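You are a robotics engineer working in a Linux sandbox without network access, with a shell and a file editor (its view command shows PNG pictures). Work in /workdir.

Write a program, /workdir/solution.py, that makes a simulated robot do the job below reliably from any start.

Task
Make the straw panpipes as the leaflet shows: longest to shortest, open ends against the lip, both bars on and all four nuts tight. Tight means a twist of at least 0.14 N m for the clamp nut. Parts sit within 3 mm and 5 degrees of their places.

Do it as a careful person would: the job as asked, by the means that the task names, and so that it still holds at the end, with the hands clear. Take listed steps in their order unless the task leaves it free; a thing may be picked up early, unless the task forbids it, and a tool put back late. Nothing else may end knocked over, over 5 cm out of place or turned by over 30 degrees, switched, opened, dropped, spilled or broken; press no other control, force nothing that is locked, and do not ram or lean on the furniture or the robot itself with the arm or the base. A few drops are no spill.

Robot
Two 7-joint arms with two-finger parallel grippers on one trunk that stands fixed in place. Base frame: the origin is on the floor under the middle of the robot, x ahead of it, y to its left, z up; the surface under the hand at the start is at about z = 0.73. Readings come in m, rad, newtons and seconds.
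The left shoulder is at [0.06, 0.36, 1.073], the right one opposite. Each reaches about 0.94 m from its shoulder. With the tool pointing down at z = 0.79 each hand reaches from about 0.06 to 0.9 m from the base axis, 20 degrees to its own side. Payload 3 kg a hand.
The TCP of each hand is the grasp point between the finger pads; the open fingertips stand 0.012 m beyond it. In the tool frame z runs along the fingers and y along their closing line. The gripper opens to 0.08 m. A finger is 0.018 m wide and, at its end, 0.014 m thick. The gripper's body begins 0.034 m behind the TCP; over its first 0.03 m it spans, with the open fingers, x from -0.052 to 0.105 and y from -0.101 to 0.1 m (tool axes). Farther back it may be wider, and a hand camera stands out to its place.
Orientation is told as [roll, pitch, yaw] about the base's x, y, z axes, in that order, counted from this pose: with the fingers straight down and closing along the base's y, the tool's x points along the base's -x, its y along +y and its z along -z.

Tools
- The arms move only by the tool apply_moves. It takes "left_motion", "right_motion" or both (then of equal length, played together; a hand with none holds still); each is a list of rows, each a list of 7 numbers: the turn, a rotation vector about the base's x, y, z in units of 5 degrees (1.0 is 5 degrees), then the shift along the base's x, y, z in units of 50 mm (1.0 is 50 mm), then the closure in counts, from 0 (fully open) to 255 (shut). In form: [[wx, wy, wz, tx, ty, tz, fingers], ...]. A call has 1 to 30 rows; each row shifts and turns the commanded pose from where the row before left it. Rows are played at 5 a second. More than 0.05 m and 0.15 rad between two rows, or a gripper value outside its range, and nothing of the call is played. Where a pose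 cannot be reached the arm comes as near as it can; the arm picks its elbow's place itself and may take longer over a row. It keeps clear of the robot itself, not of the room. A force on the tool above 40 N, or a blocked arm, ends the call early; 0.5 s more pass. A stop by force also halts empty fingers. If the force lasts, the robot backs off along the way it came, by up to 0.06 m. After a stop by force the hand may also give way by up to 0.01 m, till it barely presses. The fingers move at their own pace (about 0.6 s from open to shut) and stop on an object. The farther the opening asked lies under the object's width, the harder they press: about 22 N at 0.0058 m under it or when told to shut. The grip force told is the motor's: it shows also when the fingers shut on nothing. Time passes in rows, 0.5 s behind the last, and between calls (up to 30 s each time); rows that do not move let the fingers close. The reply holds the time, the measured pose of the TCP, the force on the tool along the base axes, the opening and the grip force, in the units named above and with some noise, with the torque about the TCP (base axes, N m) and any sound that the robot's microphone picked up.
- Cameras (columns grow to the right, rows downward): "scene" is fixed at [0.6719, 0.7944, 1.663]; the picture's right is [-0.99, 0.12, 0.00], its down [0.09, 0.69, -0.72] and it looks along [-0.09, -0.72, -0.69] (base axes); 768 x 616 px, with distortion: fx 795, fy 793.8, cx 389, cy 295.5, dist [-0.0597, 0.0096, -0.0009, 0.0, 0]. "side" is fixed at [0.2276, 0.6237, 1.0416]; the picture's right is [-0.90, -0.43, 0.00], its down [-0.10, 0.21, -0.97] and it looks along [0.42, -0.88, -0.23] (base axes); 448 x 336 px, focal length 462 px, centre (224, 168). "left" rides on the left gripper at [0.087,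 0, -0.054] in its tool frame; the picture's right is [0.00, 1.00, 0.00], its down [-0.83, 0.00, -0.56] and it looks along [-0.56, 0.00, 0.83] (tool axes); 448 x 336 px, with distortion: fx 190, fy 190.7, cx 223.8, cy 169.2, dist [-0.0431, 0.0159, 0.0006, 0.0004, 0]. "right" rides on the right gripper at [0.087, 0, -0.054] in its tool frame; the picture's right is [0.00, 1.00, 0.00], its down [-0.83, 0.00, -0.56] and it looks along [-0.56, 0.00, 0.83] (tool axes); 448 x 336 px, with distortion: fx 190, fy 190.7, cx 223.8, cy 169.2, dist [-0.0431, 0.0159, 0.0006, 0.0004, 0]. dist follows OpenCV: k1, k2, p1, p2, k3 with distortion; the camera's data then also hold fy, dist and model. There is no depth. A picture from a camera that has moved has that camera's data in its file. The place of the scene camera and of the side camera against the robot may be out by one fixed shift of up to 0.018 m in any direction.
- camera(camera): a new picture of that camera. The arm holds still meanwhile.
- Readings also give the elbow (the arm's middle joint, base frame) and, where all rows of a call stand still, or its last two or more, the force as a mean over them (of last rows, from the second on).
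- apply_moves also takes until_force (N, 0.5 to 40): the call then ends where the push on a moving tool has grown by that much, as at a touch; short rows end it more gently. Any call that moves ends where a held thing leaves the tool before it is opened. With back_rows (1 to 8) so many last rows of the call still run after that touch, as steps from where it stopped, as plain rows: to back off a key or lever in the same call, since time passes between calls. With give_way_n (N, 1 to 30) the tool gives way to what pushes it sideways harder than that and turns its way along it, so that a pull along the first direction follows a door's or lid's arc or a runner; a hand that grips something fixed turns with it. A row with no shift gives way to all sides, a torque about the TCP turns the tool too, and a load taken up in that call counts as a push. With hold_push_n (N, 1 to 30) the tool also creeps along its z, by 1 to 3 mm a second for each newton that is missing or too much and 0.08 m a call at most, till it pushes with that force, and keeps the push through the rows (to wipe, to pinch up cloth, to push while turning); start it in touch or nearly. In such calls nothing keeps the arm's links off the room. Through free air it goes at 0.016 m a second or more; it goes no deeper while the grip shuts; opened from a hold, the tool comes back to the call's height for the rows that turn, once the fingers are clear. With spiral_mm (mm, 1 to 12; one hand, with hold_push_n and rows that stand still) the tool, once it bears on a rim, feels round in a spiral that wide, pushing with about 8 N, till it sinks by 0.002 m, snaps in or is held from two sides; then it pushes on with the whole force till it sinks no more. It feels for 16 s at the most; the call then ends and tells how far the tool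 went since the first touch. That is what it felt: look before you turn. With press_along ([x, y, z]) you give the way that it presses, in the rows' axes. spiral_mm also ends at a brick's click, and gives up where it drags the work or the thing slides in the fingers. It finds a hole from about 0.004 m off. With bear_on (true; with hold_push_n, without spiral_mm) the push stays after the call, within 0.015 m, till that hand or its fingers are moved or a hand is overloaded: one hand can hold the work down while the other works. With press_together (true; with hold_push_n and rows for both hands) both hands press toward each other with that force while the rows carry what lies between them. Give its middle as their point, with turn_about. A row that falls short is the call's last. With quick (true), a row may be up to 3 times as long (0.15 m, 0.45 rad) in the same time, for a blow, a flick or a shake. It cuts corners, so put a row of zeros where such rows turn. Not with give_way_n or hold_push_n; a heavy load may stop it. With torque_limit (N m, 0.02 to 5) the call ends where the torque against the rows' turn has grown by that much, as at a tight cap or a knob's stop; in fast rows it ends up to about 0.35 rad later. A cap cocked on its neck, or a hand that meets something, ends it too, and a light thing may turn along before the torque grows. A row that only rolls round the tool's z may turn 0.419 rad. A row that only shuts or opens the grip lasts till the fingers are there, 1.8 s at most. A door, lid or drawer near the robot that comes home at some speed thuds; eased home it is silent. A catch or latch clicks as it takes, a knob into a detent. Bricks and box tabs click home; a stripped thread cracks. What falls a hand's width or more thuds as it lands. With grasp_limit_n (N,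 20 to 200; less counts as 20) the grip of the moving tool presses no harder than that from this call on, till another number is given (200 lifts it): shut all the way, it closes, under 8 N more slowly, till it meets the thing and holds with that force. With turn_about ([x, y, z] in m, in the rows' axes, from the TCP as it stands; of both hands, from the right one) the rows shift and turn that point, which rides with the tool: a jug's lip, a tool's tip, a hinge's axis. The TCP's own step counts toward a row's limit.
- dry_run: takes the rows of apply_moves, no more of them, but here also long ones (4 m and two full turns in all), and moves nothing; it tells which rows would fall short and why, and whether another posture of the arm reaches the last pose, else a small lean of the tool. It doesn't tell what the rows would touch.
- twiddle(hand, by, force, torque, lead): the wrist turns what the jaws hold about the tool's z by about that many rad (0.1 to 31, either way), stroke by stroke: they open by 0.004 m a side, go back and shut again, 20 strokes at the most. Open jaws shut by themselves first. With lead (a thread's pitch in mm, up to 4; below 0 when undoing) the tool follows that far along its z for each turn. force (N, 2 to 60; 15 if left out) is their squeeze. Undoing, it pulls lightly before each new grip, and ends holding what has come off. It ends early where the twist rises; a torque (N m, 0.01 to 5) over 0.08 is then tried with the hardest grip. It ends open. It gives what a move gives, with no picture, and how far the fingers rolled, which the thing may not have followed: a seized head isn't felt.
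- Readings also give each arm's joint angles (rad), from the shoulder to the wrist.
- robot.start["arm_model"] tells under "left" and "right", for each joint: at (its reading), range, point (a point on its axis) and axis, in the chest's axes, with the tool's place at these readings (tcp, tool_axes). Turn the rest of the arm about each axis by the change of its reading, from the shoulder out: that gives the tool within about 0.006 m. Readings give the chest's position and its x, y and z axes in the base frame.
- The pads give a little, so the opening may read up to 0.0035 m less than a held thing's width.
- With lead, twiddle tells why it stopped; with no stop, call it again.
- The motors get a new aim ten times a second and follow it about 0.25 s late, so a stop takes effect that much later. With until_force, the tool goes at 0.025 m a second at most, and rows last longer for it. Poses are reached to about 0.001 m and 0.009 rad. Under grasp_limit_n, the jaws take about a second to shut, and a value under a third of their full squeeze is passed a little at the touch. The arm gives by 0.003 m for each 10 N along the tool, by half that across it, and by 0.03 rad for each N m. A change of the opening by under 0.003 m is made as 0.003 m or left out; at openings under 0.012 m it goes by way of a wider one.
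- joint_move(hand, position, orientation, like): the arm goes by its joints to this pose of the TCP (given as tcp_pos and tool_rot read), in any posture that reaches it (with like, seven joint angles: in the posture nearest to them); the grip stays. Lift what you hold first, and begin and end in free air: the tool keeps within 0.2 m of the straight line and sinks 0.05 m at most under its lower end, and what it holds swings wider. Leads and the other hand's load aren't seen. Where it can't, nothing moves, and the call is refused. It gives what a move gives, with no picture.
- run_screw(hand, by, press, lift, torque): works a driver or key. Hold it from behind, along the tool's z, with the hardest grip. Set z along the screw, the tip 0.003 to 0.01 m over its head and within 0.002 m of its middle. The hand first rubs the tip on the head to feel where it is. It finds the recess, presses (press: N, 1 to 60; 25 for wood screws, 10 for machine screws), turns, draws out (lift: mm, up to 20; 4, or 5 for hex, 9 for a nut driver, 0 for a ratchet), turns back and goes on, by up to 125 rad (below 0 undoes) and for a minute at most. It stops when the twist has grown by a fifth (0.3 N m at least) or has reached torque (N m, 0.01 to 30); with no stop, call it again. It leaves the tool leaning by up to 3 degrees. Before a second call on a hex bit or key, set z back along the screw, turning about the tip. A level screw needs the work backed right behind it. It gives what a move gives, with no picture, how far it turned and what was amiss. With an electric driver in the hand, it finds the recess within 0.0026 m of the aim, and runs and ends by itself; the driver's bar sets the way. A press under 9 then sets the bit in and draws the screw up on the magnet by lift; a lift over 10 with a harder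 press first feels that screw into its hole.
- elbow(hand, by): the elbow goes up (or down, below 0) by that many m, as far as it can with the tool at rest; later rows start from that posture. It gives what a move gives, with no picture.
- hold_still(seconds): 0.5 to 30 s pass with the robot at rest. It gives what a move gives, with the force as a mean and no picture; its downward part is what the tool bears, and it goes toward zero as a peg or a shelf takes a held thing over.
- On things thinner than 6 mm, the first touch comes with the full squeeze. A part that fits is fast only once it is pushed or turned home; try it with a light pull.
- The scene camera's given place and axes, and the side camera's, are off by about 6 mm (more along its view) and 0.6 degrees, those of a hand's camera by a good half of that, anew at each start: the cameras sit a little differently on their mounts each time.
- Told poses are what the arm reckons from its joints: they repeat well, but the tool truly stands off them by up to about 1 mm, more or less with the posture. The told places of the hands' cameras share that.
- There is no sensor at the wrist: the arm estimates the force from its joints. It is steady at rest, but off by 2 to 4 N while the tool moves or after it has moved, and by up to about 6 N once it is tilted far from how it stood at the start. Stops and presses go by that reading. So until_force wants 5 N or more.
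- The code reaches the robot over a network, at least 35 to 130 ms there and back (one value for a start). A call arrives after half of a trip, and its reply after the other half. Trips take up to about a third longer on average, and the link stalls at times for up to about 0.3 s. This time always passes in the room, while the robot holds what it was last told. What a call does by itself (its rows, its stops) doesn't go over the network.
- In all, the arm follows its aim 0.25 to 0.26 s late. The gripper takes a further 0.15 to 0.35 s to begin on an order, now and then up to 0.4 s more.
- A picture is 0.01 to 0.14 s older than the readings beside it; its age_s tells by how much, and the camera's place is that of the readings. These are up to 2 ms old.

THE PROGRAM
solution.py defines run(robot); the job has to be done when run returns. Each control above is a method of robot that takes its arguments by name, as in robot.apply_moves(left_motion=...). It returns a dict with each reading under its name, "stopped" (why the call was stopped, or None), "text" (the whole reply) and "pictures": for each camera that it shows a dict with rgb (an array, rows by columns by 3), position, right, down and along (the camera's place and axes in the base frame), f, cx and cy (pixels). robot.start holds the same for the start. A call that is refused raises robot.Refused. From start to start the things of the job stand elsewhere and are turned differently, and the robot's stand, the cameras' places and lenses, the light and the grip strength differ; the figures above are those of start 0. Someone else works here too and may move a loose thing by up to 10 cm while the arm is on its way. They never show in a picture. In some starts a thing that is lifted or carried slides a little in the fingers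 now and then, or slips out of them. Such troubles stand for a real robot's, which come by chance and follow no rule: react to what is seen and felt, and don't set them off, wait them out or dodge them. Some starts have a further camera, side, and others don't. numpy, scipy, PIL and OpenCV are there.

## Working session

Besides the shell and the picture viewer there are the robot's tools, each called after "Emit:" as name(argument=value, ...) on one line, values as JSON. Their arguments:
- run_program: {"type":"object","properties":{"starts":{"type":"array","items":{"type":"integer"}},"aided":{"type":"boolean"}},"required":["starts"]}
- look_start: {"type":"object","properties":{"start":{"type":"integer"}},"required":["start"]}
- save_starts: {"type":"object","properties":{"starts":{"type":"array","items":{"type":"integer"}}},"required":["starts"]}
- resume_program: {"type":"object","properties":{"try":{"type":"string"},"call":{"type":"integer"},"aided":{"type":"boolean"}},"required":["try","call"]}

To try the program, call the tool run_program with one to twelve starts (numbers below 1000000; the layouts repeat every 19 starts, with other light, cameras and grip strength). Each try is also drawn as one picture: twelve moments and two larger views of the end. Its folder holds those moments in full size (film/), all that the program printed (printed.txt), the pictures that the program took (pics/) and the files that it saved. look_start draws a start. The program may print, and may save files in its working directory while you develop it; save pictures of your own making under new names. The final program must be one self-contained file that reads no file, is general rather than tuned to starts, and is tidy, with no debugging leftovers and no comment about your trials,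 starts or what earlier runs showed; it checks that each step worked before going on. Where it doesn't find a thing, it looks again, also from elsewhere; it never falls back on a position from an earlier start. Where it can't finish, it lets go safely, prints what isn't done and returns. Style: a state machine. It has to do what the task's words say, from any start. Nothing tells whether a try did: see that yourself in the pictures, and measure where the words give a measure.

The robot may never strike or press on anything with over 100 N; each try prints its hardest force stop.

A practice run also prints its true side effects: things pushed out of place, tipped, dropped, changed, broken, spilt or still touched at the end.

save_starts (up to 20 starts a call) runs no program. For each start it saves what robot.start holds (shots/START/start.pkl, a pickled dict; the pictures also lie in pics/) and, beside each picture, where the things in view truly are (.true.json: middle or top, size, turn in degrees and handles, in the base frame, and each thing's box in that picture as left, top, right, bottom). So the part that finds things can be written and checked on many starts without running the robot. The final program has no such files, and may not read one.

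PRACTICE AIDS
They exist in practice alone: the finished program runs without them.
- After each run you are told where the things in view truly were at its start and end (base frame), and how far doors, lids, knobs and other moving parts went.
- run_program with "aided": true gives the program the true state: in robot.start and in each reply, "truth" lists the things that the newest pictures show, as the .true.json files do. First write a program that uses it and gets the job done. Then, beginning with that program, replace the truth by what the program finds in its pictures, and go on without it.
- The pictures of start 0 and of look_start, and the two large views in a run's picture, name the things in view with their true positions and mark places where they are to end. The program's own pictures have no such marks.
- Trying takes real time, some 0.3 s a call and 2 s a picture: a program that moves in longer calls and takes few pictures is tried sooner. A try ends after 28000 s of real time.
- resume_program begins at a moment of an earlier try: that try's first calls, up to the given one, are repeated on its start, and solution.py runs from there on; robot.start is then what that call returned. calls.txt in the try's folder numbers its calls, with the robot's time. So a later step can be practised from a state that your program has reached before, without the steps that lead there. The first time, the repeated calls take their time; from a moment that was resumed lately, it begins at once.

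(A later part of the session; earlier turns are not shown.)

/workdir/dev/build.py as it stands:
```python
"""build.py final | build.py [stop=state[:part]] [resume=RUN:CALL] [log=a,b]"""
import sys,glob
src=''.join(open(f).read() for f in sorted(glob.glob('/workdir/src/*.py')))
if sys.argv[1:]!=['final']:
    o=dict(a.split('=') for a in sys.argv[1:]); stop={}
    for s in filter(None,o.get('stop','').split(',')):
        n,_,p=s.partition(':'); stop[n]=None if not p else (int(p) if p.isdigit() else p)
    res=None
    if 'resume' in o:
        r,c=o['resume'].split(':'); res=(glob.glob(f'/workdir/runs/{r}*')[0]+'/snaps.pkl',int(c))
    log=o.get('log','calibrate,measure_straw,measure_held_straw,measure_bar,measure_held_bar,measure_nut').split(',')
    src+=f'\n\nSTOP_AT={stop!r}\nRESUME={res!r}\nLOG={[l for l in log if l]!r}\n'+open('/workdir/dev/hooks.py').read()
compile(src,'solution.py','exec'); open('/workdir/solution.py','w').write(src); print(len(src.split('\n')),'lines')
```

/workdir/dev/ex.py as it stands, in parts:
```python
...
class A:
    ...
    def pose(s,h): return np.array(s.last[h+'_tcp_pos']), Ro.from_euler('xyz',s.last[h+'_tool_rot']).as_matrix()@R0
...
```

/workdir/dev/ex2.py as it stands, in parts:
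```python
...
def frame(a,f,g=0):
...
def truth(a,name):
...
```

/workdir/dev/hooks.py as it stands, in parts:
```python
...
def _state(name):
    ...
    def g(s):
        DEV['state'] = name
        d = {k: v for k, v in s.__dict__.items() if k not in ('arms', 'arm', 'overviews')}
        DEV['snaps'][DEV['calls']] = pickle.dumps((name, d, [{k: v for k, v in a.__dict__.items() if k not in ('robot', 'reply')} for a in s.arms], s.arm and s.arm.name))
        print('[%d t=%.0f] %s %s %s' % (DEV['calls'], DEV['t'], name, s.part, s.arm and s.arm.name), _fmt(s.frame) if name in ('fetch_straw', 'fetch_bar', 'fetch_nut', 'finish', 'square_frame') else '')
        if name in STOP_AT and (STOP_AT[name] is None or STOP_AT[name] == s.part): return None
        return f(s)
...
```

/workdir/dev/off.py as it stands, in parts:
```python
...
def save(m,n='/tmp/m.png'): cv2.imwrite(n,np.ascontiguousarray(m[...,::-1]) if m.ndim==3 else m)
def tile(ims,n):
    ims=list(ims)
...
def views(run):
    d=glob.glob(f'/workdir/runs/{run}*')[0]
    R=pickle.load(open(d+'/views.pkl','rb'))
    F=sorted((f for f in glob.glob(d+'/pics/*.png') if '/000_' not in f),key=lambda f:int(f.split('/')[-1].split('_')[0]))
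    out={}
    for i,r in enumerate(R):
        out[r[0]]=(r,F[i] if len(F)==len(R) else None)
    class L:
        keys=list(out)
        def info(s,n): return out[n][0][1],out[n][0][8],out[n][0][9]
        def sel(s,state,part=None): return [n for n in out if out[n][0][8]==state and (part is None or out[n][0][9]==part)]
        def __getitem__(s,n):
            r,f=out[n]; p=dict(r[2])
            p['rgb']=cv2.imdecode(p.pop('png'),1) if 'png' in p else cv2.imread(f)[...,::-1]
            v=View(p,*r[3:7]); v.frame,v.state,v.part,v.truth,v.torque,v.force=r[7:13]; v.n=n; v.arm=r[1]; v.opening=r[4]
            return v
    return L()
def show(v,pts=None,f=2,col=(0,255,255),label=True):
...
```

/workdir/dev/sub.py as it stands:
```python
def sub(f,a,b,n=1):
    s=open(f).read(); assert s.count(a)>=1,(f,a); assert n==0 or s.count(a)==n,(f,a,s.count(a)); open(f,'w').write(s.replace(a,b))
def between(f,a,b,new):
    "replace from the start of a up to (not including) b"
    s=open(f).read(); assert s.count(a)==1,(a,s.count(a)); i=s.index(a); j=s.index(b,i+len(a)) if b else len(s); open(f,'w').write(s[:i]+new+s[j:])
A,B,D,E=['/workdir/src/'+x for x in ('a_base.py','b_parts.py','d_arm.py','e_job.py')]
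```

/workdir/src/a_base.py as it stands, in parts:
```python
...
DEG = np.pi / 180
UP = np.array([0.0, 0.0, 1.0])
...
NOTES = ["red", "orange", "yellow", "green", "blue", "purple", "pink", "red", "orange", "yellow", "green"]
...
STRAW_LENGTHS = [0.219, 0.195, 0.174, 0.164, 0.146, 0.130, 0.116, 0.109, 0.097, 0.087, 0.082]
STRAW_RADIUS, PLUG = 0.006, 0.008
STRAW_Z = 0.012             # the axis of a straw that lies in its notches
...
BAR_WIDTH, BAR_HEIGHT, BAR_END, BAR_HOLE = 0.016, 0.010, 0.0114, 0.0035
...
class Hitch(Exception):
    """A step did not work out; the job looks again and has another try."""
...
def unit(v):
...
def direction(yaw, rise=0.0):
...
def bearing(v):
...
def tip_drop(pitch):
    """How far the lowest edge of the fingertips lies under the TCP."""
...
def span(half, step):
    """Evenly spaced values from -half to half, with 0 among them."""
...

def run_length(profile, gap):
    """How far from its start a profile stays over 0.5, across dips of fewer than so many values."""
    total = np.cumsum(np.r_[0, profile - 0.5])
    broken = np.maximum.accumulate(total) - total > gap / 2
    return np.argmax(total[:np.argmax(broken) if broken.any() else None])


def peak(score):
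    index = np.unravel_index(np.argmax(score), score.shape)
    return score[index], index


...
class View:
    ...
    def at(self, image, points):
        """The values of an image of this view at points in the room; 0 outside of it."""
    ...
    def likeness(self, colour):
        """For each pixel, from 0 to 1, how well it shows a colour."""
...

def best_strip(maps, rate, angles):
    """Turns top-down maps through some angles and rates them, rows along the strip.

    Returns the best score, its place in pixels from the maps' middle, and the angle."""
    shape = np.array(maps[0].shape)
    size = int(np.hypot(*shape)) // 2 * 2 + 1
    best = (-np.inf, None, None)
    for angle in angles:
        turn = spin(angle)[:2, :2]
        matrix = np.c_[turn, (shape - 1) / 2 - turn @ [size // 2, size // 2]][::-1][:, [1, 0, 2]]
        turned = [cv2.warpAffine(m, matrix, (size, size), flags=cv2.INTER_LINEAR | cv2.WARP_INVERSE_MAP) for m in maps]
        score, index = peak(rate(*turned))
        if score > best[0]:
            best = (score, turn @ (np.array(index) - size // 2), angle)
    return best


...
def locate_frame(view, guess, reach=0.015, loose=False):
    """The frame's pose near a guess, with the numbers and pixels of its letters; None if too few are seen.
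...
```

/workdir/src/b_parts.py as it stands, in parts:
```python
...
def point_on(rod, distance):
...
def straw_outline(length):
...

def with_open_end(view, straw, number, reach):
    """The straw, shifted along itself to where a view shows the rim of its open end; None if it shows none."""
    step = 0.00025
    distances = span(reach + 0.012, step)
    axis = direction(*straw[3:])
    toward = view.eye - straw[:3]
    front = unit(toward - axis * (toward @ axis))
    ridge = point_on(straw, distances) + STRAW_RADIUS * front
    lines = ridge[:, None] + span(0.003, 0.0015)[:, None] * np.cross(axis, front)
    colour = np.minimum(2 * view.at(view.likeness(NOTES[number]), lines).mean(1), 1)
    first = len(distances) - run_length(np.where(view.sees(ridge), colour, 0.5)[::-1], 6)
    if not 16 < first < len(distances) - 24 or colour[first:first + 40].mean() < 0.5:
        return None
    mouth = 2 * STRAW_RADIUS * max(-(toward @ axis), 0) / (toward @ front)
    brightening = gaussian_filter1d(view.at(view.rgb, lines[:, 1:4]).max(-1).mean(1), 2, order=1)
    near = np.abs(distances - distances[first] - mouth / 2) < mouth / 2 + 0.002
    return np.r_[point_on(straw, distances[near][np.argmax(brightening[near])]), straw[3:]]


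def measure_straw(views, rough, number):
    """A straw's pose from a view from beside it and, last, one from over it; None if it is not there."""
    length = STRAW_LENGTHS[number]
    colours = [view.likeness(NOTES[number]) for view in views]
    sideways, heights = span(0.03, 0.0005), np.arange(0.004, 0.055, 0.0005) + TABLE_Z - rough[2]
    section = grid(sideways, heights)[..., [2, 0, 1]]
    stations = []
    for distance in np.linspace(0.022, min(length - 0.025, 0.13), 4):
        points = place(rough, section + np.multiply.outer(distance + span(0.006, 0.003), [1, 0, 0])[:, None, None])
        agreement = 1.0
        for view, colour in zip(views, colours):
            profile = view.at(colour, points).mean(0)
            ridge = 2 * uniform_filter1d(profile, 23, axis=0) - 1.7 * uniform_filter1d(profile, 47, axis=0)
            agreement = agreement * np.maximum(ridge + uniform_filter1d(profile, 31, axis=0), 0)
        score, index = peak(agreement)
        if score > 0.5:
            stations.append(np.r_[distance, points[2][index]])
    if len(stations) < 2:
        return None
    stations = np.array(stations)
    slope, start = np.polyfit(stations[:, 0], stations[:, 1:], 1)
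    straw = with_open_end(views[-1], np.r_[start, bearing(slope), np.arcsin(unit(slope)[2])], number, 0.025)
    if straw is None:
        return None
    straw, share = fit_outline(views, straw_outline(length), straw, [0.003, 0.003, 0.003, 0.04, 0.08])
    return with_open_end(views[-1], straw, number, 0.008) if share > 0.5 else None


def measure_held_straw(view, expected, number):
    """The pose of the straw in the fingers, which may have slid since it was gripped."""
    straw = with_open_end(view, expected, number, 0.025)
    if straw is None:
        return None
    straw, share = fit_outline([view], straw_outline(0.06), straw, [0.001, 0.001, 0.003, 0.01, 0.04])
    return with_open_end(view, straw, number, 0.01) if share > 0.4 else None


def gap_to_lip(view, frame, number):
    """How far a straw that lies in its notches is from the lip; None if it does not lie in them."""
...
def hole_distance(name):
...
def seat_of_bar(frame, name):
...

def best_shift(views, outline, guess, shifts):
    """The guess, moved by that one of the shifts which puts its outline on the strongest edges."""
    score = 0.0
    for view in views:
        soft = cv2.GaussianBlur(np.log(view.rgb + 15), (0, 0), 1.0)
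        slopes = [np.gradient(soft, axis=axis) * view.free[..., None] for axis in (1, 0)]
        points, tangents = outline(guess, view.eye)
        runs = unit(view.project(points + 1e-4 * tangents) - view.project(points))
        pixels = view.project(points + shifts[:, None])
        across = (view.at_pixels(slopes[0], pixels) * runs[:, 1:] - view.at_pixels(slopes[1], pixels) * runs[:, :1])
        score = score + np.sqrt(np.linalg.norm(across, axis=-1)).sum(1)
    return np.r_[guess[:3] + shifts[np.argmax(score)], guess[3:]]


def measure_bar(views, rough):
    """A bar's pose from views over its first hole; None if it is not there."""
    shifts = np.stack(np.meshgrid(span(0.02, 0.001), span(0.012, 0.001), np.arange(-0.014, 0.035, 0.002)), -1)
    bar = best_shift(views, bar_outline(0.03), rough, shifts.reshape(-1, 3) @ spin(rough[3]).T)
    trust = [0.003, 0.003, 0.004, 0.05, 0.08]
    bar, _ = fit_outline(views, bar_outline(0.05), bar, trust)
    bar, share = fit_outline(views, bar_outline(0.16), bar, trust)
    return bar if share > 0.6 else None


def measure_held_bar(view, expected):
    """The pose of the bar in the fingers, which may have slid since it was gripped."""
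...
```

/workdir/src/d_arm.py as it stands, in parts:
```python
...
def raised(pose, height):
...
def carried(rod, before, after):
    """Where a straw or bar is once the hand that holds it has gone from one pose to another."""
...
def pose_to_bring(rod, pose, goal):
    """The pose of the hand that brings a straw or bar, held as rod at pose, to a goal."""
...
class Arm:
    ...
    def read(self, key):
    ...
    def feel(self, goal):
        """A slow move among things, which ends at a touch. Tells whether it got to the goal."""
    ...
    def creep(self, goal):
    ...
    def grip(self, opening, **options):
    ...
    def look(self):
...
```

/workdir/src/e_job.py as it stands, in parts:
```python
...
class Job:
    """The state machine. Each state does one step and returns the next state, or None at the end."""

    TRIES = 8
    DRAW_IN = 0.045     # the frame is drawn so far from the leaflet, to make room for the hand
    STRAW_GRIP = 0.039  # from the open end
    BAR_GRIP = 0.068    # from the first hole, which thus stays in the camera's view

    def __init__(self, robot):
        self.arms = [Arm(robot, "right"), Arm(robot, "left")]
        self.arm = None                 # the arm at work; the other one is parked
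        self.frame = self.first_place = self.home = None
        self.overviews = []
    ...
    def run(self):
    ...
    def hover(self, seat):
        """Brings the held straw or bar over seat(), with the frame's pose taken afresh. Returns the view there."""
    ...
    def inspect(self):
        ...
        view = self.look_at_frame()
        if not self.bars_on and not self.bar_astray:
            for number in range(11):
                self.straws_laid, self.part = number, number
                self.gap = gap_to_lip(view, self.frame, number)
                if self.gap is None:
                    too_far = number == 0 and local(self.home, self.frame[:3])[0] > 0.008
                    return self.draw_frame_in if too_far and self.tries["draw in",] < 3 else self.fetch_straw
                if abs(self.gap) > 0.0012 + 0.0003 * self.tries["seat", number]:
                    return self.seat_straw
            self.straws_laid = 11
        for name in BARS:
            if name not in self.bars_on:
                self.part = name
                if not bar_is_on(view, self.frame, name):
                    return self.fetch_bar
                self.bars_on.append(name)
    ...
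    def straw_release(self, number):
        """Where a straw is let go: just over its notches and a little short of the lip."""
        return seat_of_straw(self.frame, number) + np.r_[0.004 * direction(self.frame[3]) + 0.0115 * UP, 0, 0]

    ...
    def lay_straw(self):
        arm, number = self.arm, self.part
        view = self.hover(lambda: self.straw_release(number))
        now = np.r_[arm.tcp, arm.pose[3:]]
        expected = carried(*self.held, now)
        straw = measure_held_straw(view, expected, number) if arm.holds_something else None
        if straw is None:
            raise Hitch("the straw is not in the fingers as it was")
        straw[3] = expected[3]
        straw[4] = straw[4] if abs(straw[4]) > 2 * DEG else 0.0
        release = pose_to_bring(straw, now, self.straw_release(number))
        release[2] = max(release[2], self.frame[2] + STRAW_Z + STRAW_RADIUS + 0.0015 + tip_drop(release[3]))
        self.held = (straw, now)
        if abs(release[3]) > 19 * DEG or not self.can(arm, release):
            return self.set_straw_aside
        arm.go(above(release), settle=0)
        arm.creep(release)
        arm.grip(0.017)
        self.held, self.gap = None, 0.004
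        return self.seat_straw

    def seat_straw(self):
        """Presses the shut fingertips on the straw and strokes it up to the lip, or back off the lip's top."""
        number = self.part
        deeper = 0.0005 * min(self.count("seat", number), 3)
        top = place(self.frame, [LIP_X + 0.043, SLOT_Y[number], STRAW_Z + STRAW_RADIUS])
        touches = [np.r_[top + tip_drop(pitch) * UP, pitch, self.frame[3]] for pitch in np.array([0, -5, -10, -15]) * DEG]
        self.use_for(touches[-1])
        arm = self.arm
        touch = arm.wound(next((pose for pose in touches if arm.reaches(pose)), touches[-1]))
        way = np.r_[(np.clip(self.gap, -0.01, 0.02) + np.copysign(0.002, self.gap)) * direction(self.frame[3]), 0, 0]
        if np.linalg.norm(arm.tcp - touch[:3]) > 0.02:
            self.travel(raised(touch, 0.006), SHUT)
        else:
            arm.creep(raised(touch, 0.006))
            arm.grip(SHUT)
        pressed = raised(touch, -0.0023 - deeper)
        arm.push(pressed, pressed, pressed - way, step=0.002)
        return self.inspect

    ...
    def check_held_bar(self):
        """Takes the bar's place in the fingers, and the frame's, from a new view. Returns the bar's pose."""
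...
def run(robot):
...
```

View /tmp/m.png

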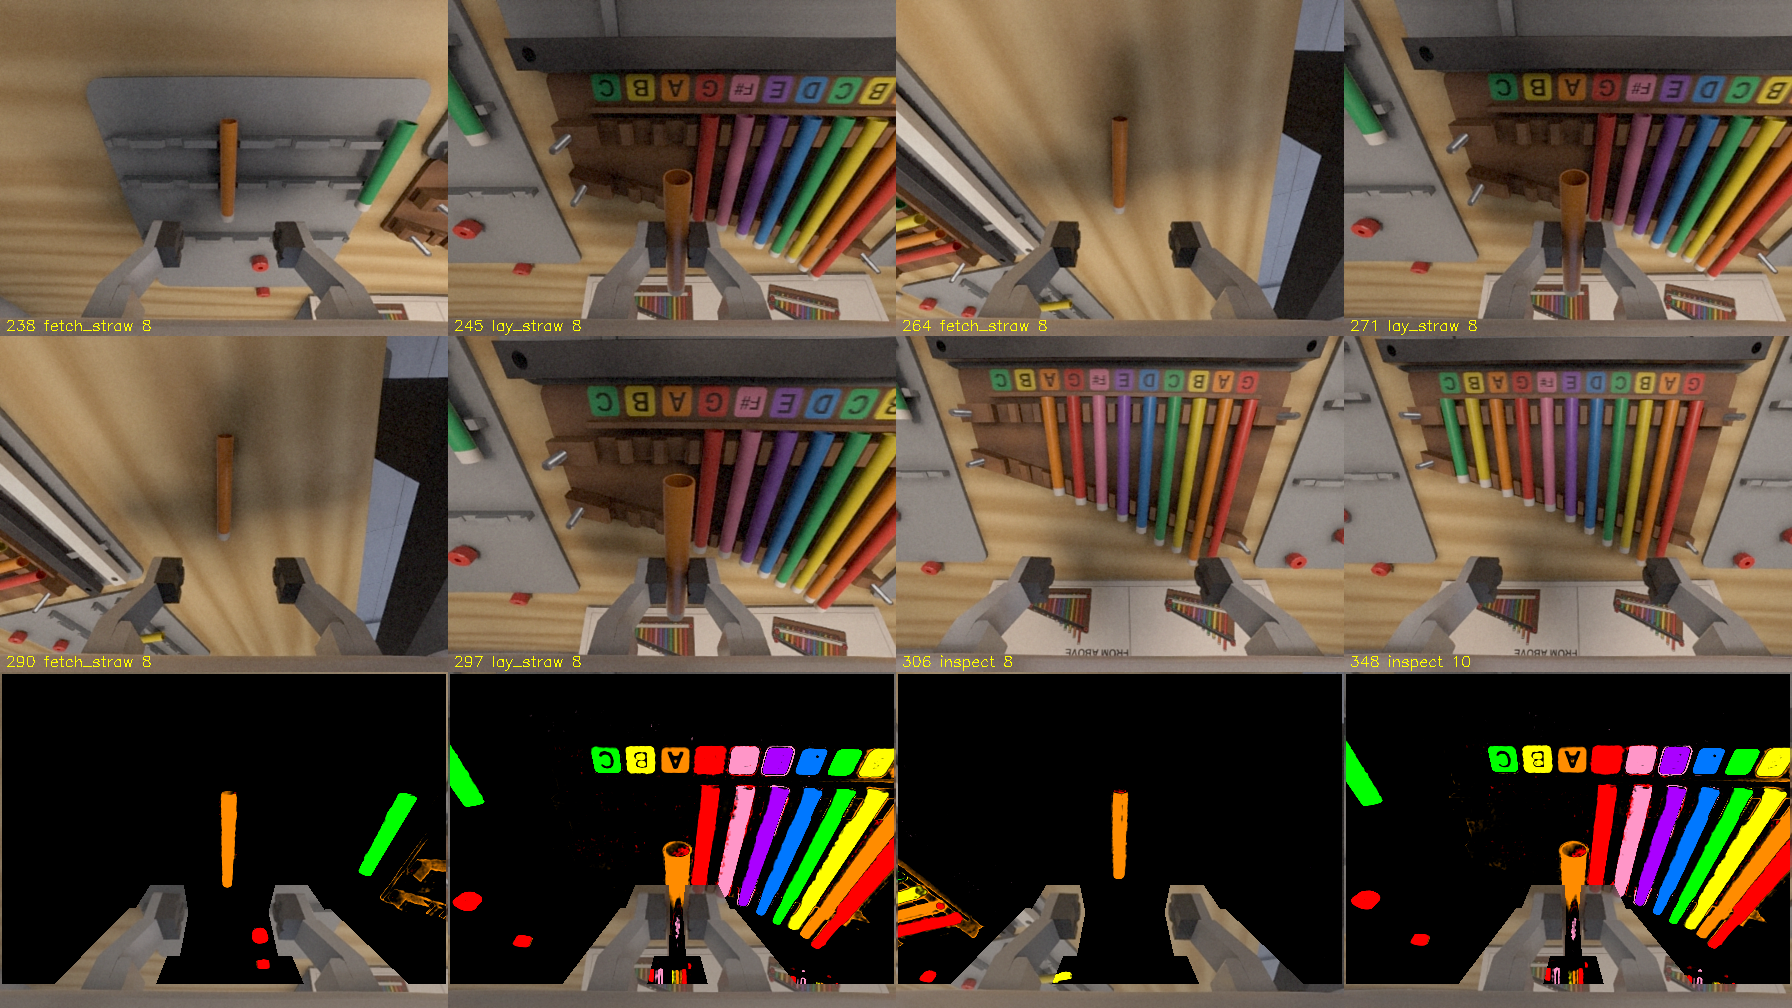

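```bash
cd /workdir; grep -a "held_straw" runs/019*/printed.txt | cut -c1-100; cat > /tmp/a.py <<'EOF'
exec(open('/workdir/dev/off.py').read())
V=views('019')
print(V[100].truth[0], V[100].truth[1])
ims=[]
for n in V.sel('lay_straw'):
    v=V[n]; m=show(v,f=3,label=False)[130*3:250*3,195*3:265*3].copy(); ims.append(m)
save(tile(ims,7))
EOF
python3 /tmp/a.py
```

```text
     47 measure_held_straw [606.5, -100.0, 814.5, 3.5, 3.9]
     71 measure_held_straw [605.9, -124.1, 813.9, 1.4, 2.3]
     91 measure_held_straw [598.2, -148.1, 813.6, 2.5, 1.9]
     117 measure_held_straw [603.8, -171.5, 815.8, 5.3, 6.7]
     143 measure_held_straw [608.5, -197.0, 810.8, 2.4, 0.8]
     163 measure_held_straw [607.1, -220.2, 812.5, 4.4, 4.1]
     189 measure_held_straw [607.8, -245.2, 811.3, 4.5, 1.8]
     216 measure_held_straw [607.5, -269.1, 812.7, 5.8, 2.2]
     245 measure_held_straw None
     271 measure_held_straw None
     297 measure_held_straw [606.0, -292.2, 812.5, 4.0, -19.2]
     318 measure_held_straw [607.3, -316.6, 811.8, 4.9, -6.9]
     339 measure_held_straw [607.4, -340.7, 812.0, 2.5, -8.4]
{'name': 'panpipe frame', 'centre': [0.679, -0.219, 0.752], 'size': [0.324, 0.203, 0.045], 'yaw': -90.0, 'tilt': 0, 'foot_top_z': [0.73, 0.775]} {'name': 'long straw pipe', 'centre': [0.714, -0.099, 0.748], 'size': [0.012, 0.012, 0.219], 'yaw': -90.0, 'tilt': 90, 'foot_top_z': [0.742, 0.754]}
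```

View /tmp/m.png

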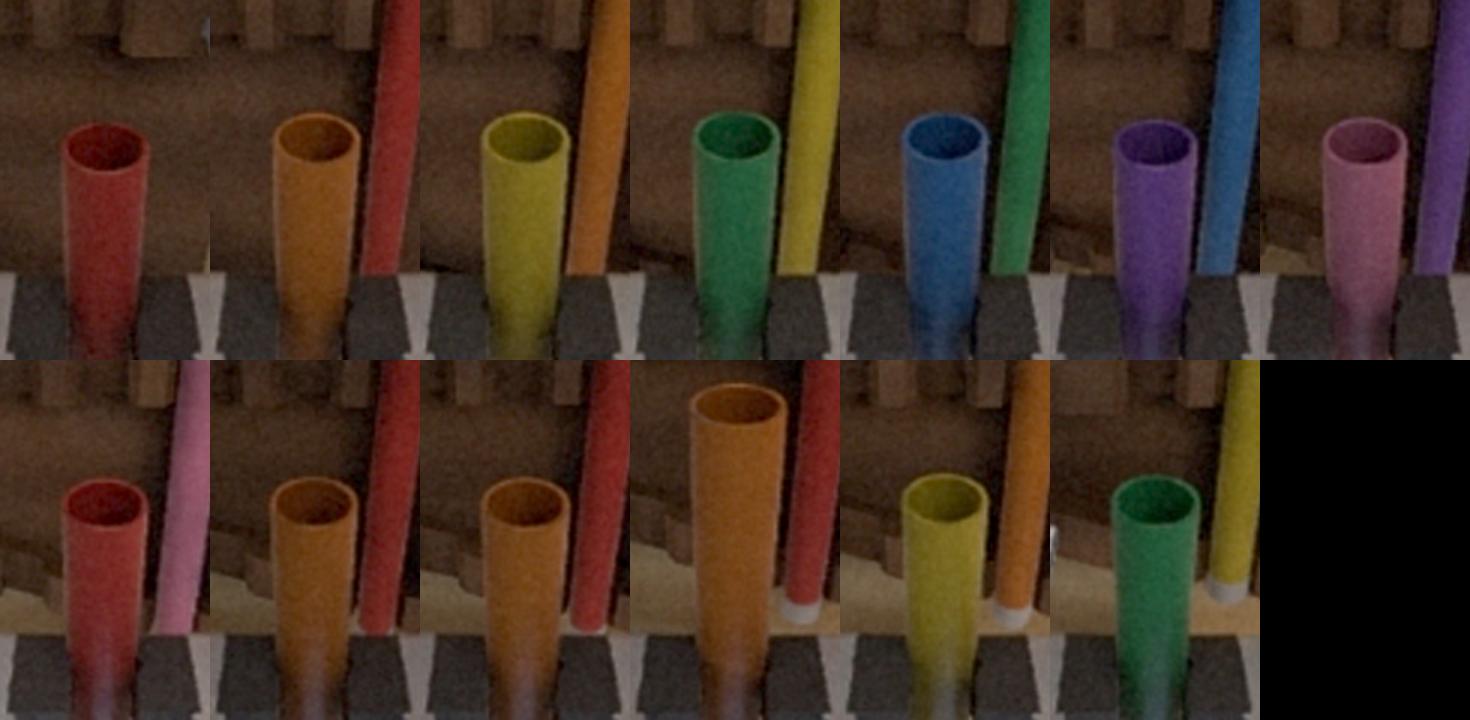

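```bash
cd /workdir; python3 - <<'EOF'
exec(open('/workdir/dev/sub.py').read())
s=open(B).read(); i=s.index('def best_shift('); j=s.index('def measure_bar(')
bs=s[i:j]; open(B,'w').write(s[:i]+s[j:])
sub(A,'def best_strip(',bs+'def best_strip(')
between(B,'def with_open_end(','def measure_straw(','''def rim_outline(straw, eye):
    """The arc at which a straw's open end is seen to end and, if one can look into it, the near edge of its bore."""
    axis, toward = direction(*straw[3:]), eye - straw[:3]
    front = unit(toward - axis * (toward @ axis))
    angles = span(60 * DEG, 15 * DEG)
    radial = np.outer(np.cos(angles), front) + np.outer(np.sin(angles), np.cross(axis, front))
    radii = [-STRAW_RADIUS, STRAW_BORE] if toward @ axis < -0.1 * toward @ front else [STRAW_RADIUS]
    return straw[:3] + np.vstack([r * radial for r in radii]), np.tile(np.cross(axis, radial), (len(radii), 1))


def with_open_end(view, straw, number, reach):
    """The straw, shifted along itself to where a view shows the rim of its open end; None if it shows none."""
    distances = span(reach + 0.012, 0.00025)[::-1]
    axis, toward = direction(*straw[3:]), view.eye - straw[:3]
    front = unit(toward - axis * (toward @ axis))
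    lines = (point_on(straw, distances) + STRAW_RADIUS * front)[:, None] + np.outer(span(0.003, 0.0015),
                                                                                    np.cross(axis, front))
    colour = np.minimum(2 * view.at(view.likeness(NOTES[number]), lines).mean(1), 1)
    solid = uniform_filter1d(colour, 24) > 0.8
    last = np.argmax(solid) + run_length(colour[np.argmax(solid):], 6)
    if not solid.any() or last > len(distances) - 12:
        return None
    mouth = 2 * STRAW_RADIUS * max(-(toward @ axis), 0) / (toward @ front)
    near = distances[last] + mouth / 2 + span(mouth / 2 + 0.0015, 0.00025)
    return best_shift([view], rim_outline, straw, np.outer(near, axis))


''')
sub(A,'STRAW_RADIUS, PLUG = 0.006, 0.008','STRAW_RADIUS, STRAW_BORE, PLUG = 0.006, 0.0053, 0.008')
sub(B,'''straw_outline(0.06), straw, [0.001, 0.001, 0.003, 0.01, 0.04])''','''straw_outline(0.04), straw, [0.001, 0.001, 0.0005, 0.01, 0.02])''')
sub(E,"DRAW_IN = 0.045     #","DRAW_IN = 0.04      #")
sub(E,"np.r_[0.004 * direction(self.frame[3]) + 0.0115 * UP, 0, 0]","np.r_[0.005 * direction(self.frame[3]) + 0.0115 * UP, 0, 0]")
sub(E,"self.held, self.gap = None, 0.004","self.held, self.gap = None, 0.006")
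sub(E,"np.copysign(0.002, self.gap)","np.copysign(0.003, self.gap)")
EOF
cat > /tmp/a.py <<'EOF'
exec(open('/workdir/dev/off.py').read())
V=views('019')
for n in V.sel('inspect')[2::2]:
    v=V[n]; fr=locate_frame(v,v.frame)[0]; print(n,v.part,' '.join('%5s'%('-' if g is None else '%.1f'%(g*1000)) for g in (gap_to_lip(v,fr,k) for k in range(11))))
for n in V.sel('lay_straw'):
    v=V[n]; e=np.r_[v.tcp+[-0.039,0,-0.008],0.003,0]
    tr=min((t for t in v.truth if 'straw' in t['name']),key=lambda t:-t['centre'][2])
    for d in (0,0.012):
        r=measure_held_straw(v,e+[d,0,0,0,0],v.part); print(n,None if r is None else ((r[:3]-(np.array(tr['centre'])-[STRAW_LENGTHS[v.part]/2,0,0]))*1000).round(1), end=' ')
    print((r[3:]*1000).round(), tr['tilt'])
F=V.sel('fetch_straw')
for a,b in zip(F,F[1:]):
    v=V[b]
    if abs(v.opening-0.05)<0.003:
        k=v.part; tr=[t for t in v.truth if 'straw' in t['name'] and abs(t['size'][2]-STRAW_LENGTHS[k])<0.0015][0]
        yaw=(tr['yaw']+90)*DEG; yaw=yaw if np.cos(yaw-bearing(-v.tool[:,0]))>0 else yaw-np.pi
        e=np.r_[tr['centre']-STRAW_LENGTHS[k]/2*direction(yaw),yaw,0]
        r=measure_straw([V[a],v],e+[0.005,0.002,0,0.01,0],k); print(b,k,((r-e)*1000).round(1))
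EOF
python3 /tmp/a.py
```

```text
56 0   0.0     -     -     -     -     -     -     -     -     -     -
100 2   0.0   0.5  10.0     -     -     -     -     -     -     -     -
126 3  -0.0   0.3   1.5   3.0     -     -     -     -     -     -     -
152 4   0.0   0.0   1.2  -0.3   0.0     -     -     -     -     -     -
178 5   0.0   0.5   1.0  -0.3   0.3  -0.5     -     -     -     -     -
204 6  -0.3   0.3   1.5  -0.0   0.3  -0.2  -0.7     -     -     -     -
231 7   0.0   0.5   1.2  -0.0   0.3  -0.2  -0.5   0.0     -     -     -
277 8   0.0   0.0   1.2  -0.0   0.3  -0.5  -0.5   0.0     -     -     -
327 9  -0.2   0.3   1.5  -0.0   0.5  -0.2  -0.5   0.0   0.7  -0.5     -
47 [ 0.5 -1.8 -1.5] 47 [ 0.7 -1.8 -1.5] [3. 6.] 90
71 [-0.3 -0.  -0.3] 71 None Traceback (most recent call last):
  File "/tmp/a.py", line 10, in <module>
    print((r[3:]*1000).round(), tr['tilt'])
           ~^^^^
TypeError: 'NoneType' object is not subscriptable
```

```bash
cd /workdir; python3 - <<'EOF'
exec(open('/workdir/dev/sub.py').read())
between(A,'def run_length(','def peak(','''def longest_run(flags):
    """The first index, and the length, of the longest stretch of true values."""
    changes = np.flatnonzero(np.diff(np.r_[0, flags, 0]))
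    return max(zip(changes[::2], changes[1::2] - changes[::2]), key=lambda run: run[1], default=(0, 0))


''')
sub(B,"distances = span(reach + 0.012, 0.00025)[::-1]","distances = np.arange(-reach - 0.012, reach + 0.03, 0.00025)")
between(B,"    colour = np.minimum(2 * view.at(","    mouth = ",'''    first, length = longest_run(uniform_filter1d(view.at(view.likeness(NOTES[number]), lines).mean(1), 7) > 0.3)
    if length < 32 or first < 8 or distances[first] > reach:
        return None
''')
sub(B,"distances[last]","distances[first]")
sub(E,"0.0012 + 0.0003 *","0.0015 + 0.0002 *")
EOF
python3 /tmp/a.py | tail -24
```

```text
91 [ 0.1 -1.  -0.6] 91 [-0.1 -1.  -0.6] [2. 6.] 90
117 [ 0.2 -0.3 -0.4] 117 [ 0.3 -0.3 -0.4] [ 4. 10.] 90
143 [-0.6 -1.1  0.5] 143 [-0.8 -1.1  0.5] [ 1. -2.] 90
163 [-1.1 -1.2  0.5] 163 [-1.2 -1.2  0.5] [3. 2.] 89
189 [-1.5 -1.2  1.3] 189 [-1.6 -1.2  1.3] [4. 0.] 90
216 [-0.6 -1.  -0.3] 216 [-0.5 -1.  -0.3] [5. 4.] 90
245 [-0.4 -0.8 -1. ] 245 [-0.3 -0.8 -0.9] [4. 4.] 90
271 [-0.1 -0.9 -1.3] 271 [ 0.1 -0.9 -1.3] [4. 4.] 90
297 [-0.7 -1.2 -0.3] 297 [-0.5 -1.2 -0.3] [1. 7.] 90
318 [-0.7 -1.6  0.8] 318 [-0.6 -1.6  0.8] [ 3. -2.] 90
339 [ 0.3 -0.7 -1.5] 339 [ 0.4 -0.7 -1.6] [ 1. -1.] 90
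40 0 [-0.1 -0.8 -1.9 -2.5 -2.2]
64 1 [ 0.7 -0.3 -0.7  0.9 -5. ]
84 2 [-0.   0.2 -1.1 -2.5 -2. ]
110 3 [ 0.7 -0.2 -1.4  0.4  1.7]
136 4 [ 0.  -0.7  0.2  1.3  1.4]
156 5 [  -0.5   -0.1    8.8   -3.4 -126.2]
182 6 [-0.6 -0.9  1.9  1.3 -5.7]
209 7 [ 0.6 -0.3 -0.6  1.2  2.1]
238 8 [-0.2 -0.4 -0.7 -3.2 -1.2]
264 8 [ 0.4 -0.4 -2.2  9.4  4.5]
290 8 [ 0.8 -0.3 -0.9  9.4  4.4]
311 9 [ 0.6 -0.5  0.4  0.6 -3.6]
332 10 [-0.  -0.9 -1.5 -3.7 -1.2]
```

```bash
cd /workdir; python3 - <<'EOF'
exec(open('/workdir/dev/sub.py').read())
between(E,'    def check_held_bar(self):','    # ------------------------------------------------------------------------------------------ states: nuts','''    def check_held_bar(self, view):
        """Takes the bar's place in the fingers from a new view, and returns the bar's pose."""
        now = np.r_[self.arm.tcp, self.arm.pose[3:]]
        bar = measure_held_bar(view, carried(*self.held, now)) if self.arm.holds_something else None
        if bar is None:
            raise Hitch("the bar is not in the fingers as it was")
        self.held = (bar, now)
        return bar

    def lay_bar(self):
        """Brings the holes over the studs and lowers the bar; lets go only once it is seen to be down on both."""
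        arm, name = self.arm, self.part
        for swing in np.array([0, 0.4, -0.4, 0.8, -0.8]) * DEG:
            self.check_held_bar(self.hover(lambda: seat_of_bar(self.frame, name)))
            seat = seat_of_bar(self.frame, name)
            release = raised(pose_to_bring(*self.held, seat + [0, 0, 0, swing, 0]), 0.001)
            if abs(release[3]) > 15 * DEG:
                break
            release[2] = max(release[2], seat[2] - BAR_HEIGHT + 0.0015 + tip_drop(release[3]))
            arm.creep(raised(release, 0.03))
            arm.feel(release)
            bar = self.check_held_bar(arm.look())
            if (point_on(bar, np.array([0.0, hole_distance(name)]))[:, 2] < seat[2] + 0.012).all():
                arm.grip(0.025)
                self.held = None
                return self.inspect
        return self.set_bar_aside

''')
EOF
python3 dev/build.py stop=fetch_nut resume=019:348 log=spot_bar,measure_bar,measure_held_bar,bar_is_on
```

```text
1664 lines
```

Emit:
resume_program(try="019_start0", call=348, aided=true)

```text
start 0: the program ran to its end; ended at 509 s after 1 calls; force stops 0; side effects: none; picture: runs/020_start0/film.png
truly, at the start (base frame, m): panpipe frame middle [0.724, -0.22, 0.752], turned -90.0 degrees; long straw pipe middle [0.652, -0.478, 0.75], turned -89.0 degrees; long straw pipe middle [0.643, 0.121, 0.75], turned -90.0 degrees; long straw pipe middle [0.631, -0.605, 0.75], turned -89.0 degrees; long straw pipe middle [0.628, 0.205, 0.75], turned -90.0 degrees; long straw pipe middle [0.619, 0.037, 0.75], turned -90.0 degrees; long straw pipe middle [0.608, -0.521, 0.749], turned -89.0 degrees; long straw pipe middle [0.604, -0.005, 0.75], turned -90.0 degrees; short straw pipe middle [0.6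, 0.163, 0.75], turned -90.0 degrees; short straw pipe middle [0.592, -0.563, 0.75], turned -89.0 degrees; short straw pipe middle [0.589, 0.079, 0.75], turned -90.0 degrees; short straw pipe middle [0.583, -0.437, 0.75], turned -89.0 degrees; clamp bar middle [0.541, -0.22, 0.748], turned -88.0 degrees; clamp bar middle [0.585, -0.219, 0.748], turned -88.0 degrees; clamp nut middle [0.798, 0.025, 0.743], turned -90.0 degrees; clamp nut middle [0.824, -0.501, 0.738], turned -47.0 degrees
truly, at the end (base frame, m): panpipe frame middle [0.679, -0.219, 0.752], turned -90.0 degrees; long straw pipe middle [0.713, -0.099, 0.748], turned -90.0 degrees; long straw pipe middle [0.701, -0.123, 0.748], turned -90.0 degrees; long straw pipe middle [0.691, -0.148, 0.748], turned -90.0 degrees; long straw pipe middle [0.685, -0.172, 0.748], turned -90.0 degrees; long straw pipe middle [0.677, -0.195, 0.748], turned -90.0 degrees; long straw pipe middle [0.668, -0.219, 0.748], turned -90.0 degrees; long straw pipe middle [0.661, -0.243, 0.748], turned -90.0 degrees; short straw pipe middle [0.658, -0.267, 0.748], turned -90.0 degrees; short straw pipe middle [0.653, -0.291, 0.748], turned 90.0 degrees; short straw pipe middle [0.647, -0.315, 0.748], turned -90.0 degrees; short straw pipe middle [0.644, -0.339, 0.748], turned -90.0 degrees; clamp bar middle [0.522, -0.22, 0.748], turned -90.0 degrees; clamp bar middle [0.566, -0.219, 0.748], turned -89.0 degrees; clamp nut middle [0.798, 0.025, 0.743], turned -90.0 degrees; clamp nut middle [0.824, -0.501, 0.738], turned -47.0 degrees
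Traceback (most recent call last):
  File "solution.py", line 1659, in run
    j.run()
    ~~~~~^^
  File "solution.py", line 910, in run
    state = state()
  File "solution.py", line 1638, in g
    DEV['snaps'][DEV['calls']] = pickle.dumps((name, d, [{k: v for k, v in a.__dict__.items() if k not in ('robot', 'reply')} for a in s.arms], s.arm and s.arm.name))
                                 ~~~~~~~~~~~~^^^^^^^^^^^^^^^^^^^^^^^^^^^^^^^^^^^^^^^^^^^^^^^^^^^^^^^^^^^^^^^^^^^^^^^^^^^^^^^^^^^^^^^^^^^^^^^^^^^^^^^^^^^^^^^^^^^^^^^^^
_pickle.PicklingError: Can't pickle <class '<run_path>.Job'>: import of module '<run_path>' failed
Traceback (most recent call last):
  File "solution.py", line 1659, in run
    j.run()
    ~~~~~^^
  File "solution.py", line 910, in run
    state = state()
  File "solution.py", line 1638, in g
    DEV['snaps'][DEV['calls']] = pickle.dumps((name, d, [{k: v for k, v in a.__dict__.items() if k not in ('robot', 'reply')} for a in s.arms], s.arm and s.arm.name))
                                 ~~~~~~~~~~~~^^^^^^^^^^^^^^^^^^^^^^^^^^^^^^^^^^^^^^^^^^^^^^^^^^^^^^^^^^^^^^^^^^^^^^^^^^^^^^^^^^^^^^^^^^^^^^^^^^^^^^^^^^^^^^^^^^^^^^^^^
_pickle.PicklingError: Can't pickle <class '<run_path>.Job'>: import of module '<run_path>' failed

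calls 349 t 508.6
```

```bash
cd /workdir; sed -i "s/if k not in ('arms', 'arm', 'overviews')/if k not in ('arms', 'arm', 'overviews', 'find_frame')/" dev/hooks.py; tail -2 runs/020*/calls.txt; wc -l runs/020*/calls.txt; python3 dev/build.py stop=fetch_nut resume=019:348 log=spot_bar,measure_bar,measure_held_bar,bar_is_on
```

```text
348 507.6 s camera
349 508.6 s hold_still
349 runs/020_start0/calls.txt
1664 lines
```

Emit:
resume_program(try="019_start0", call=348, aided=true)

```text
start 0: the program ran to its end; ended at 693 s after 134 calls; force stops 0; side effects: none; picture: runs/021_start0/film.png
truly, at the start (base frame, m): panpipe frame middle [0.724, -0.22, 0.752], turned -90.0 degrees; long straw pipe middle [0.652, -0.478, 0.75], turned -89.0 degrees; long straw pipe middle [0.643, 0.121, 0.75], turned -90.0 degrees; long straw pipe middle [0.631, -0.605, 0.75], turned -89.0 degrees; long straw pipe middle [0.628, 0.205, 0.75], turned -90.0 degrees; long straw pipe middle [0.619, 0.037, 0.75], turned -90.0 degrees; long straw pipe middle [0.608, -0.521, 0.749], turned -89.0 degrees; long straw pipe middle [0.604, -0.005, 0.75], turned -90.0 degrees; short straw pipe middle [0.6, 0.163, 0.75], turned -90.0 degrees; short straw pipe middle [0.592, -0.563, 0.75], turned -89.0 degrees; short straw pipe middle [0.589, 0.079, 0.75], turned -90.0 degrees; short straw pipe middle [0.583, -0.437, 0.75], turned -89.0 degrees; clamp bar middle [0.541, -0.22, 0.748], turned -88.0 degrees; clamp bar middle [0.585, -0.219, 0.748], turned -88.0 degrees; clamp nut middle [0.798, 0.025, 0.743], turned -90.0 degrees; clamp nut middle [0.824, -0.501, 0.738], turned -47.0 degrees
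truly, at the end (base frame, m): panpipe frame middle [0.679, -0.219, 0.752], turned -90.0 degrees; long straw pipe middle [0.713, -0.099, 0.748], turned -90.0 degrees; long straw pipe middle [0.701, -0.123, 0.748], turned -90.0 degrees; long straw pipe middle [0.691, -0.148, 0.748], turned -90.0 degrees; long straw pipe middle [0.685, -0.172, 0.748], turned -90.0 degrees; long straw pipe middle [0.677, -0.195, 0.748], turned -90.0 degrees; long straw pipe middle [0.668, -0.219, 0.748], turned -90.0 degrees; long straw pipe middle [0.661, -0.243, 0.748], turned -90.0 degrees; short straw pipe middle [0.658, -0.267, 0.748], turned -90.0 degrees; short straw pipe middle [0.653, -0.291, 0.748], turned 90.0 degrees; short straw pipe middle [0.647, -0.315, 0.748], turned -90.0 degrees; short straw pipe middle [0.644, -0.339, 0.748], turned -90.0 degrees; clamp bar middle [0.618, -0.22, 0.759], turned -90.0 degrees; clamp bar middle [0.566, -0.219, 0.748], turned -89.0 degrees; clamp nut middle [0.798, 0.025, 0.743], turned -90.0 degrees; clamp nut middle [0.824, -0.501, 0.738], turned -47.0 degrees
fingers closed to 0 mm
[380 t=550] recover black right 
[381 t=552] inspect black right 
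     383 bar_is_on False
[383 t=555] fetch_bar black right [588.2, -220.5, 736.0, 4.8]
     385 spot_bar [561.2, -375.1, 753.0, 1570.8, 0.0]
     389 measure_bar [567.3, -377.3, 755.4, 1572.0, 177.5]
fetch_bar: the fingers closed to 0 mm
[394 t=570] recover black right 
[395 t=571] inspect black right 
     397 bar_is_on False
[397 t=574] fetch_bar black right [588.3, -220.6, 736.0, 5.2]
     399 spot_bar [561.4, -375.3, 753.0, 1570.8, 0.0]
     403 measure_bar [567.4, -377.6, 755.4, 1572.7, 193.5]
fetch_bar: the fingers closed to 0 mm
[408 t=589] recover black right 
[409 t=591] inspect black right 
     411 bar_is_on False
[411 t=594] fetch_bar black right [588.3, -220.5, 736.0, 4.3]
     413 spot_bar [562.2, -376.1, 753.0, 1570.8, 0.0]
     417 measure_bar [567.4, -377.5, 755.1, 1571.0, 182.3]
fetch_bar: the fingers closed to 0 mm
[422 t=608] recover black right 
[423 t=610] inspect black right 
     425 bar_is_on False
[425 t=613] fetch_bar black right [588.5, -220.3, 736.0, 4.9]
     427 spot_bar [561.8, -376.3, 753.0, 1570.8, 0.0]
     431 measure_bar [567.3, -377.2, 754.8, 1570.9, 190.3]
fetch_bar: the fingers closed to 0 mm
[436 t=628] recover black right 
[437 t=629] inspect black right 
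     439 bar_is_on False
[439 t=632] fetch_bar black right [588.3, -220.6, 736.0, 4.7]
     441 spot_bar [561.1, -376.1, 753.0, 1570.8, 0.0]
     445 measure_bar [567.2, -377.3, 755.2, 1573.5, 179.1]
fetch_bar: the fingers closed to 0 mm
[450 t=647] recover black right 
[451 t=648] inspect black right 
     453 bar_is_on False
[453 t=652] fetch_bar black right [588.3, -220.4, 736.0, 5.0]
     455 spot_bar [561.2, -375.6, 753.0, 1570.8, 0.0]
     459 measure_bar [567.3, -377.3, 755.0, 1572.5, 174.4]
fetch_bar: the fingers closed to 0 mm
[464 t=666] recover black right 
[465 t=668] inspect black right 
     467 bar_is_on False
[467 t=671] fetch_bar black right [588.1, -220.5, 736.0, 3.9]
     469 spot_bar [561.7, -374.6, 753.0, 1570.8, 0.0]
     473 measure_bar [567.3, -377.7, 756.2, 1573.7, 173.9]
fetch_bar: the fingers closed to 0 mm
[478 t=686] recover black right 
[479 t=687] inspect black right 
     481 bar_is_on False
[481 t=690] fetch_bar black right [588.2, -220.4, 736.0, 5.5]
Giving up: too many tries (bar, black).
[481 t=690] recover black right 
Not done: the black bar, the rear left nut, the front left nut, the rear right nut, the front right nut.
calls 482 t 693.4
```

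```bash
cd /workdir; head -22 runs/021*/printed.txt | cut -c1-120; cat > /tmp/a.py <<'EOF'
exec(open('/workdir/dev/off.py').read())
V=views('021'); print([(n,V.info(n)[1:]) for n in V.keys[:12]])
K=V.keys
save(tile([show(V[n],f=1) for n in K[:12]],4))
EOF
python3 /tmp/a.py
```

```text
[349 t=509] fetch_bar white right [588.7, -220.4, 736.0, 3.7]
     351 spot_bar [521.2, -369.0, 753.0, 1597.0, 0.0]
     355 measure_bar [522.8, -367.6, 753.2, 1578.9, 0.3]
[360 t=524] lay_bar white right 
     362 measure_held_bar [619.0, -367.8, 814.5, 1572.3, -3.8]
     365 measure_held_bar [618.4, -367.6, 765.2, 1572.4, 1.4]
[366 t=531] inspect white right 
     369 bar_is_on True
     369 bar_is_on False
[369 t=535] fetch_bar black right [587.9, -220.1, 736.0, 4.7]
     371 spot_bar [562.0, -376.3, 753.0, 1570.8, 0.0]
     375 measure_bar [567.4, -377.4, 756.3, 1572.5, 177.3]
fetch_bar: the fingers closed to 0 mm
[380 t=550] recover black right 
[381 t=552] inspect black right 
     383 bar_is_on False
[383 t=555] fetch_bar black right [588.2, -220.5, 736.0, 4.8]
     385 spot_bar [561.2, -375.1, 753.0, 1570.8, 0.0]
     389 measure_bar [567.3, -377.3, 755.4, 1572.0, 177.5]
fetch_bar: the fingers closed to 0 mm
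[394 t=570] recover black right 
[395 t=571] inspect black right 
[(351, ('fetch_bar', 'white')), (353, ('fetch_bar', 'white')), (355, ('fetch_bar', 'white')), (362, ('lay_bar', 'white')), (365, ('lay_bar', 'white')), (369, ('inspect', 'white')), (371, ('fetch_bar', 'black')), (373, ('fetch_bar', 'black')), (375, ('fetch_bar', 'black')), (383, ('inspect', 'black')), (385, ('fetch_bar', 'black')), (387, ('fetch_bar', 'black'))][ WARN:0@0.304] global loadsave.cpp:275 findDecoder imread_(''): can't open/read file: check file path/integrity
Traceback (most recent call last):
  File "/tmp/a.py", line 4, in <module>
    save(tile([show(V[n],f=1) for n in K[:12]],4))
                    ~^^^
  File "<string>", line 37, in __getitem__
TypeError: 'NoneType' object is not subscriptable
```

View /tmp/m.png

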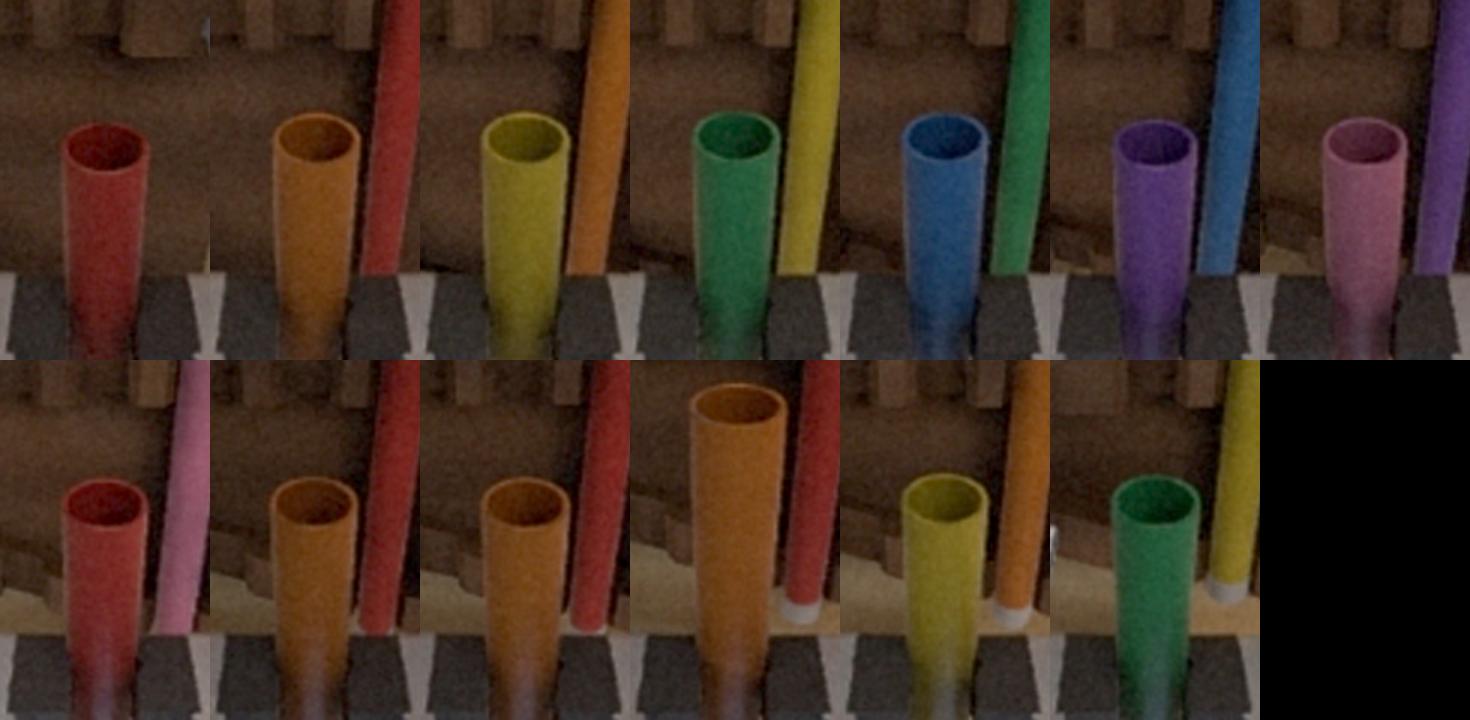

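```bash
cd /workdir; ls runs/021*/pics/*.png | wc -l;  ls runs/021*/pics/ | head -12; sed -i 's/out\[r\[0\]\]=(r,F\[i\] if len(F)==len(R) else None)/out[r[0]]=(r,F[len(F)-len(R)+i] if len(F)>=len(R) else None)/' dev/off.py; python3 /tmp/a.py >/dev/null
```

```text
39
395_right.json
395_right.png
398_right.json
398_right.png
400_right.json
400_right.png
402_right.json
402_right.png
409_right.json
409_right.png
412_right.json
412_right.png
```

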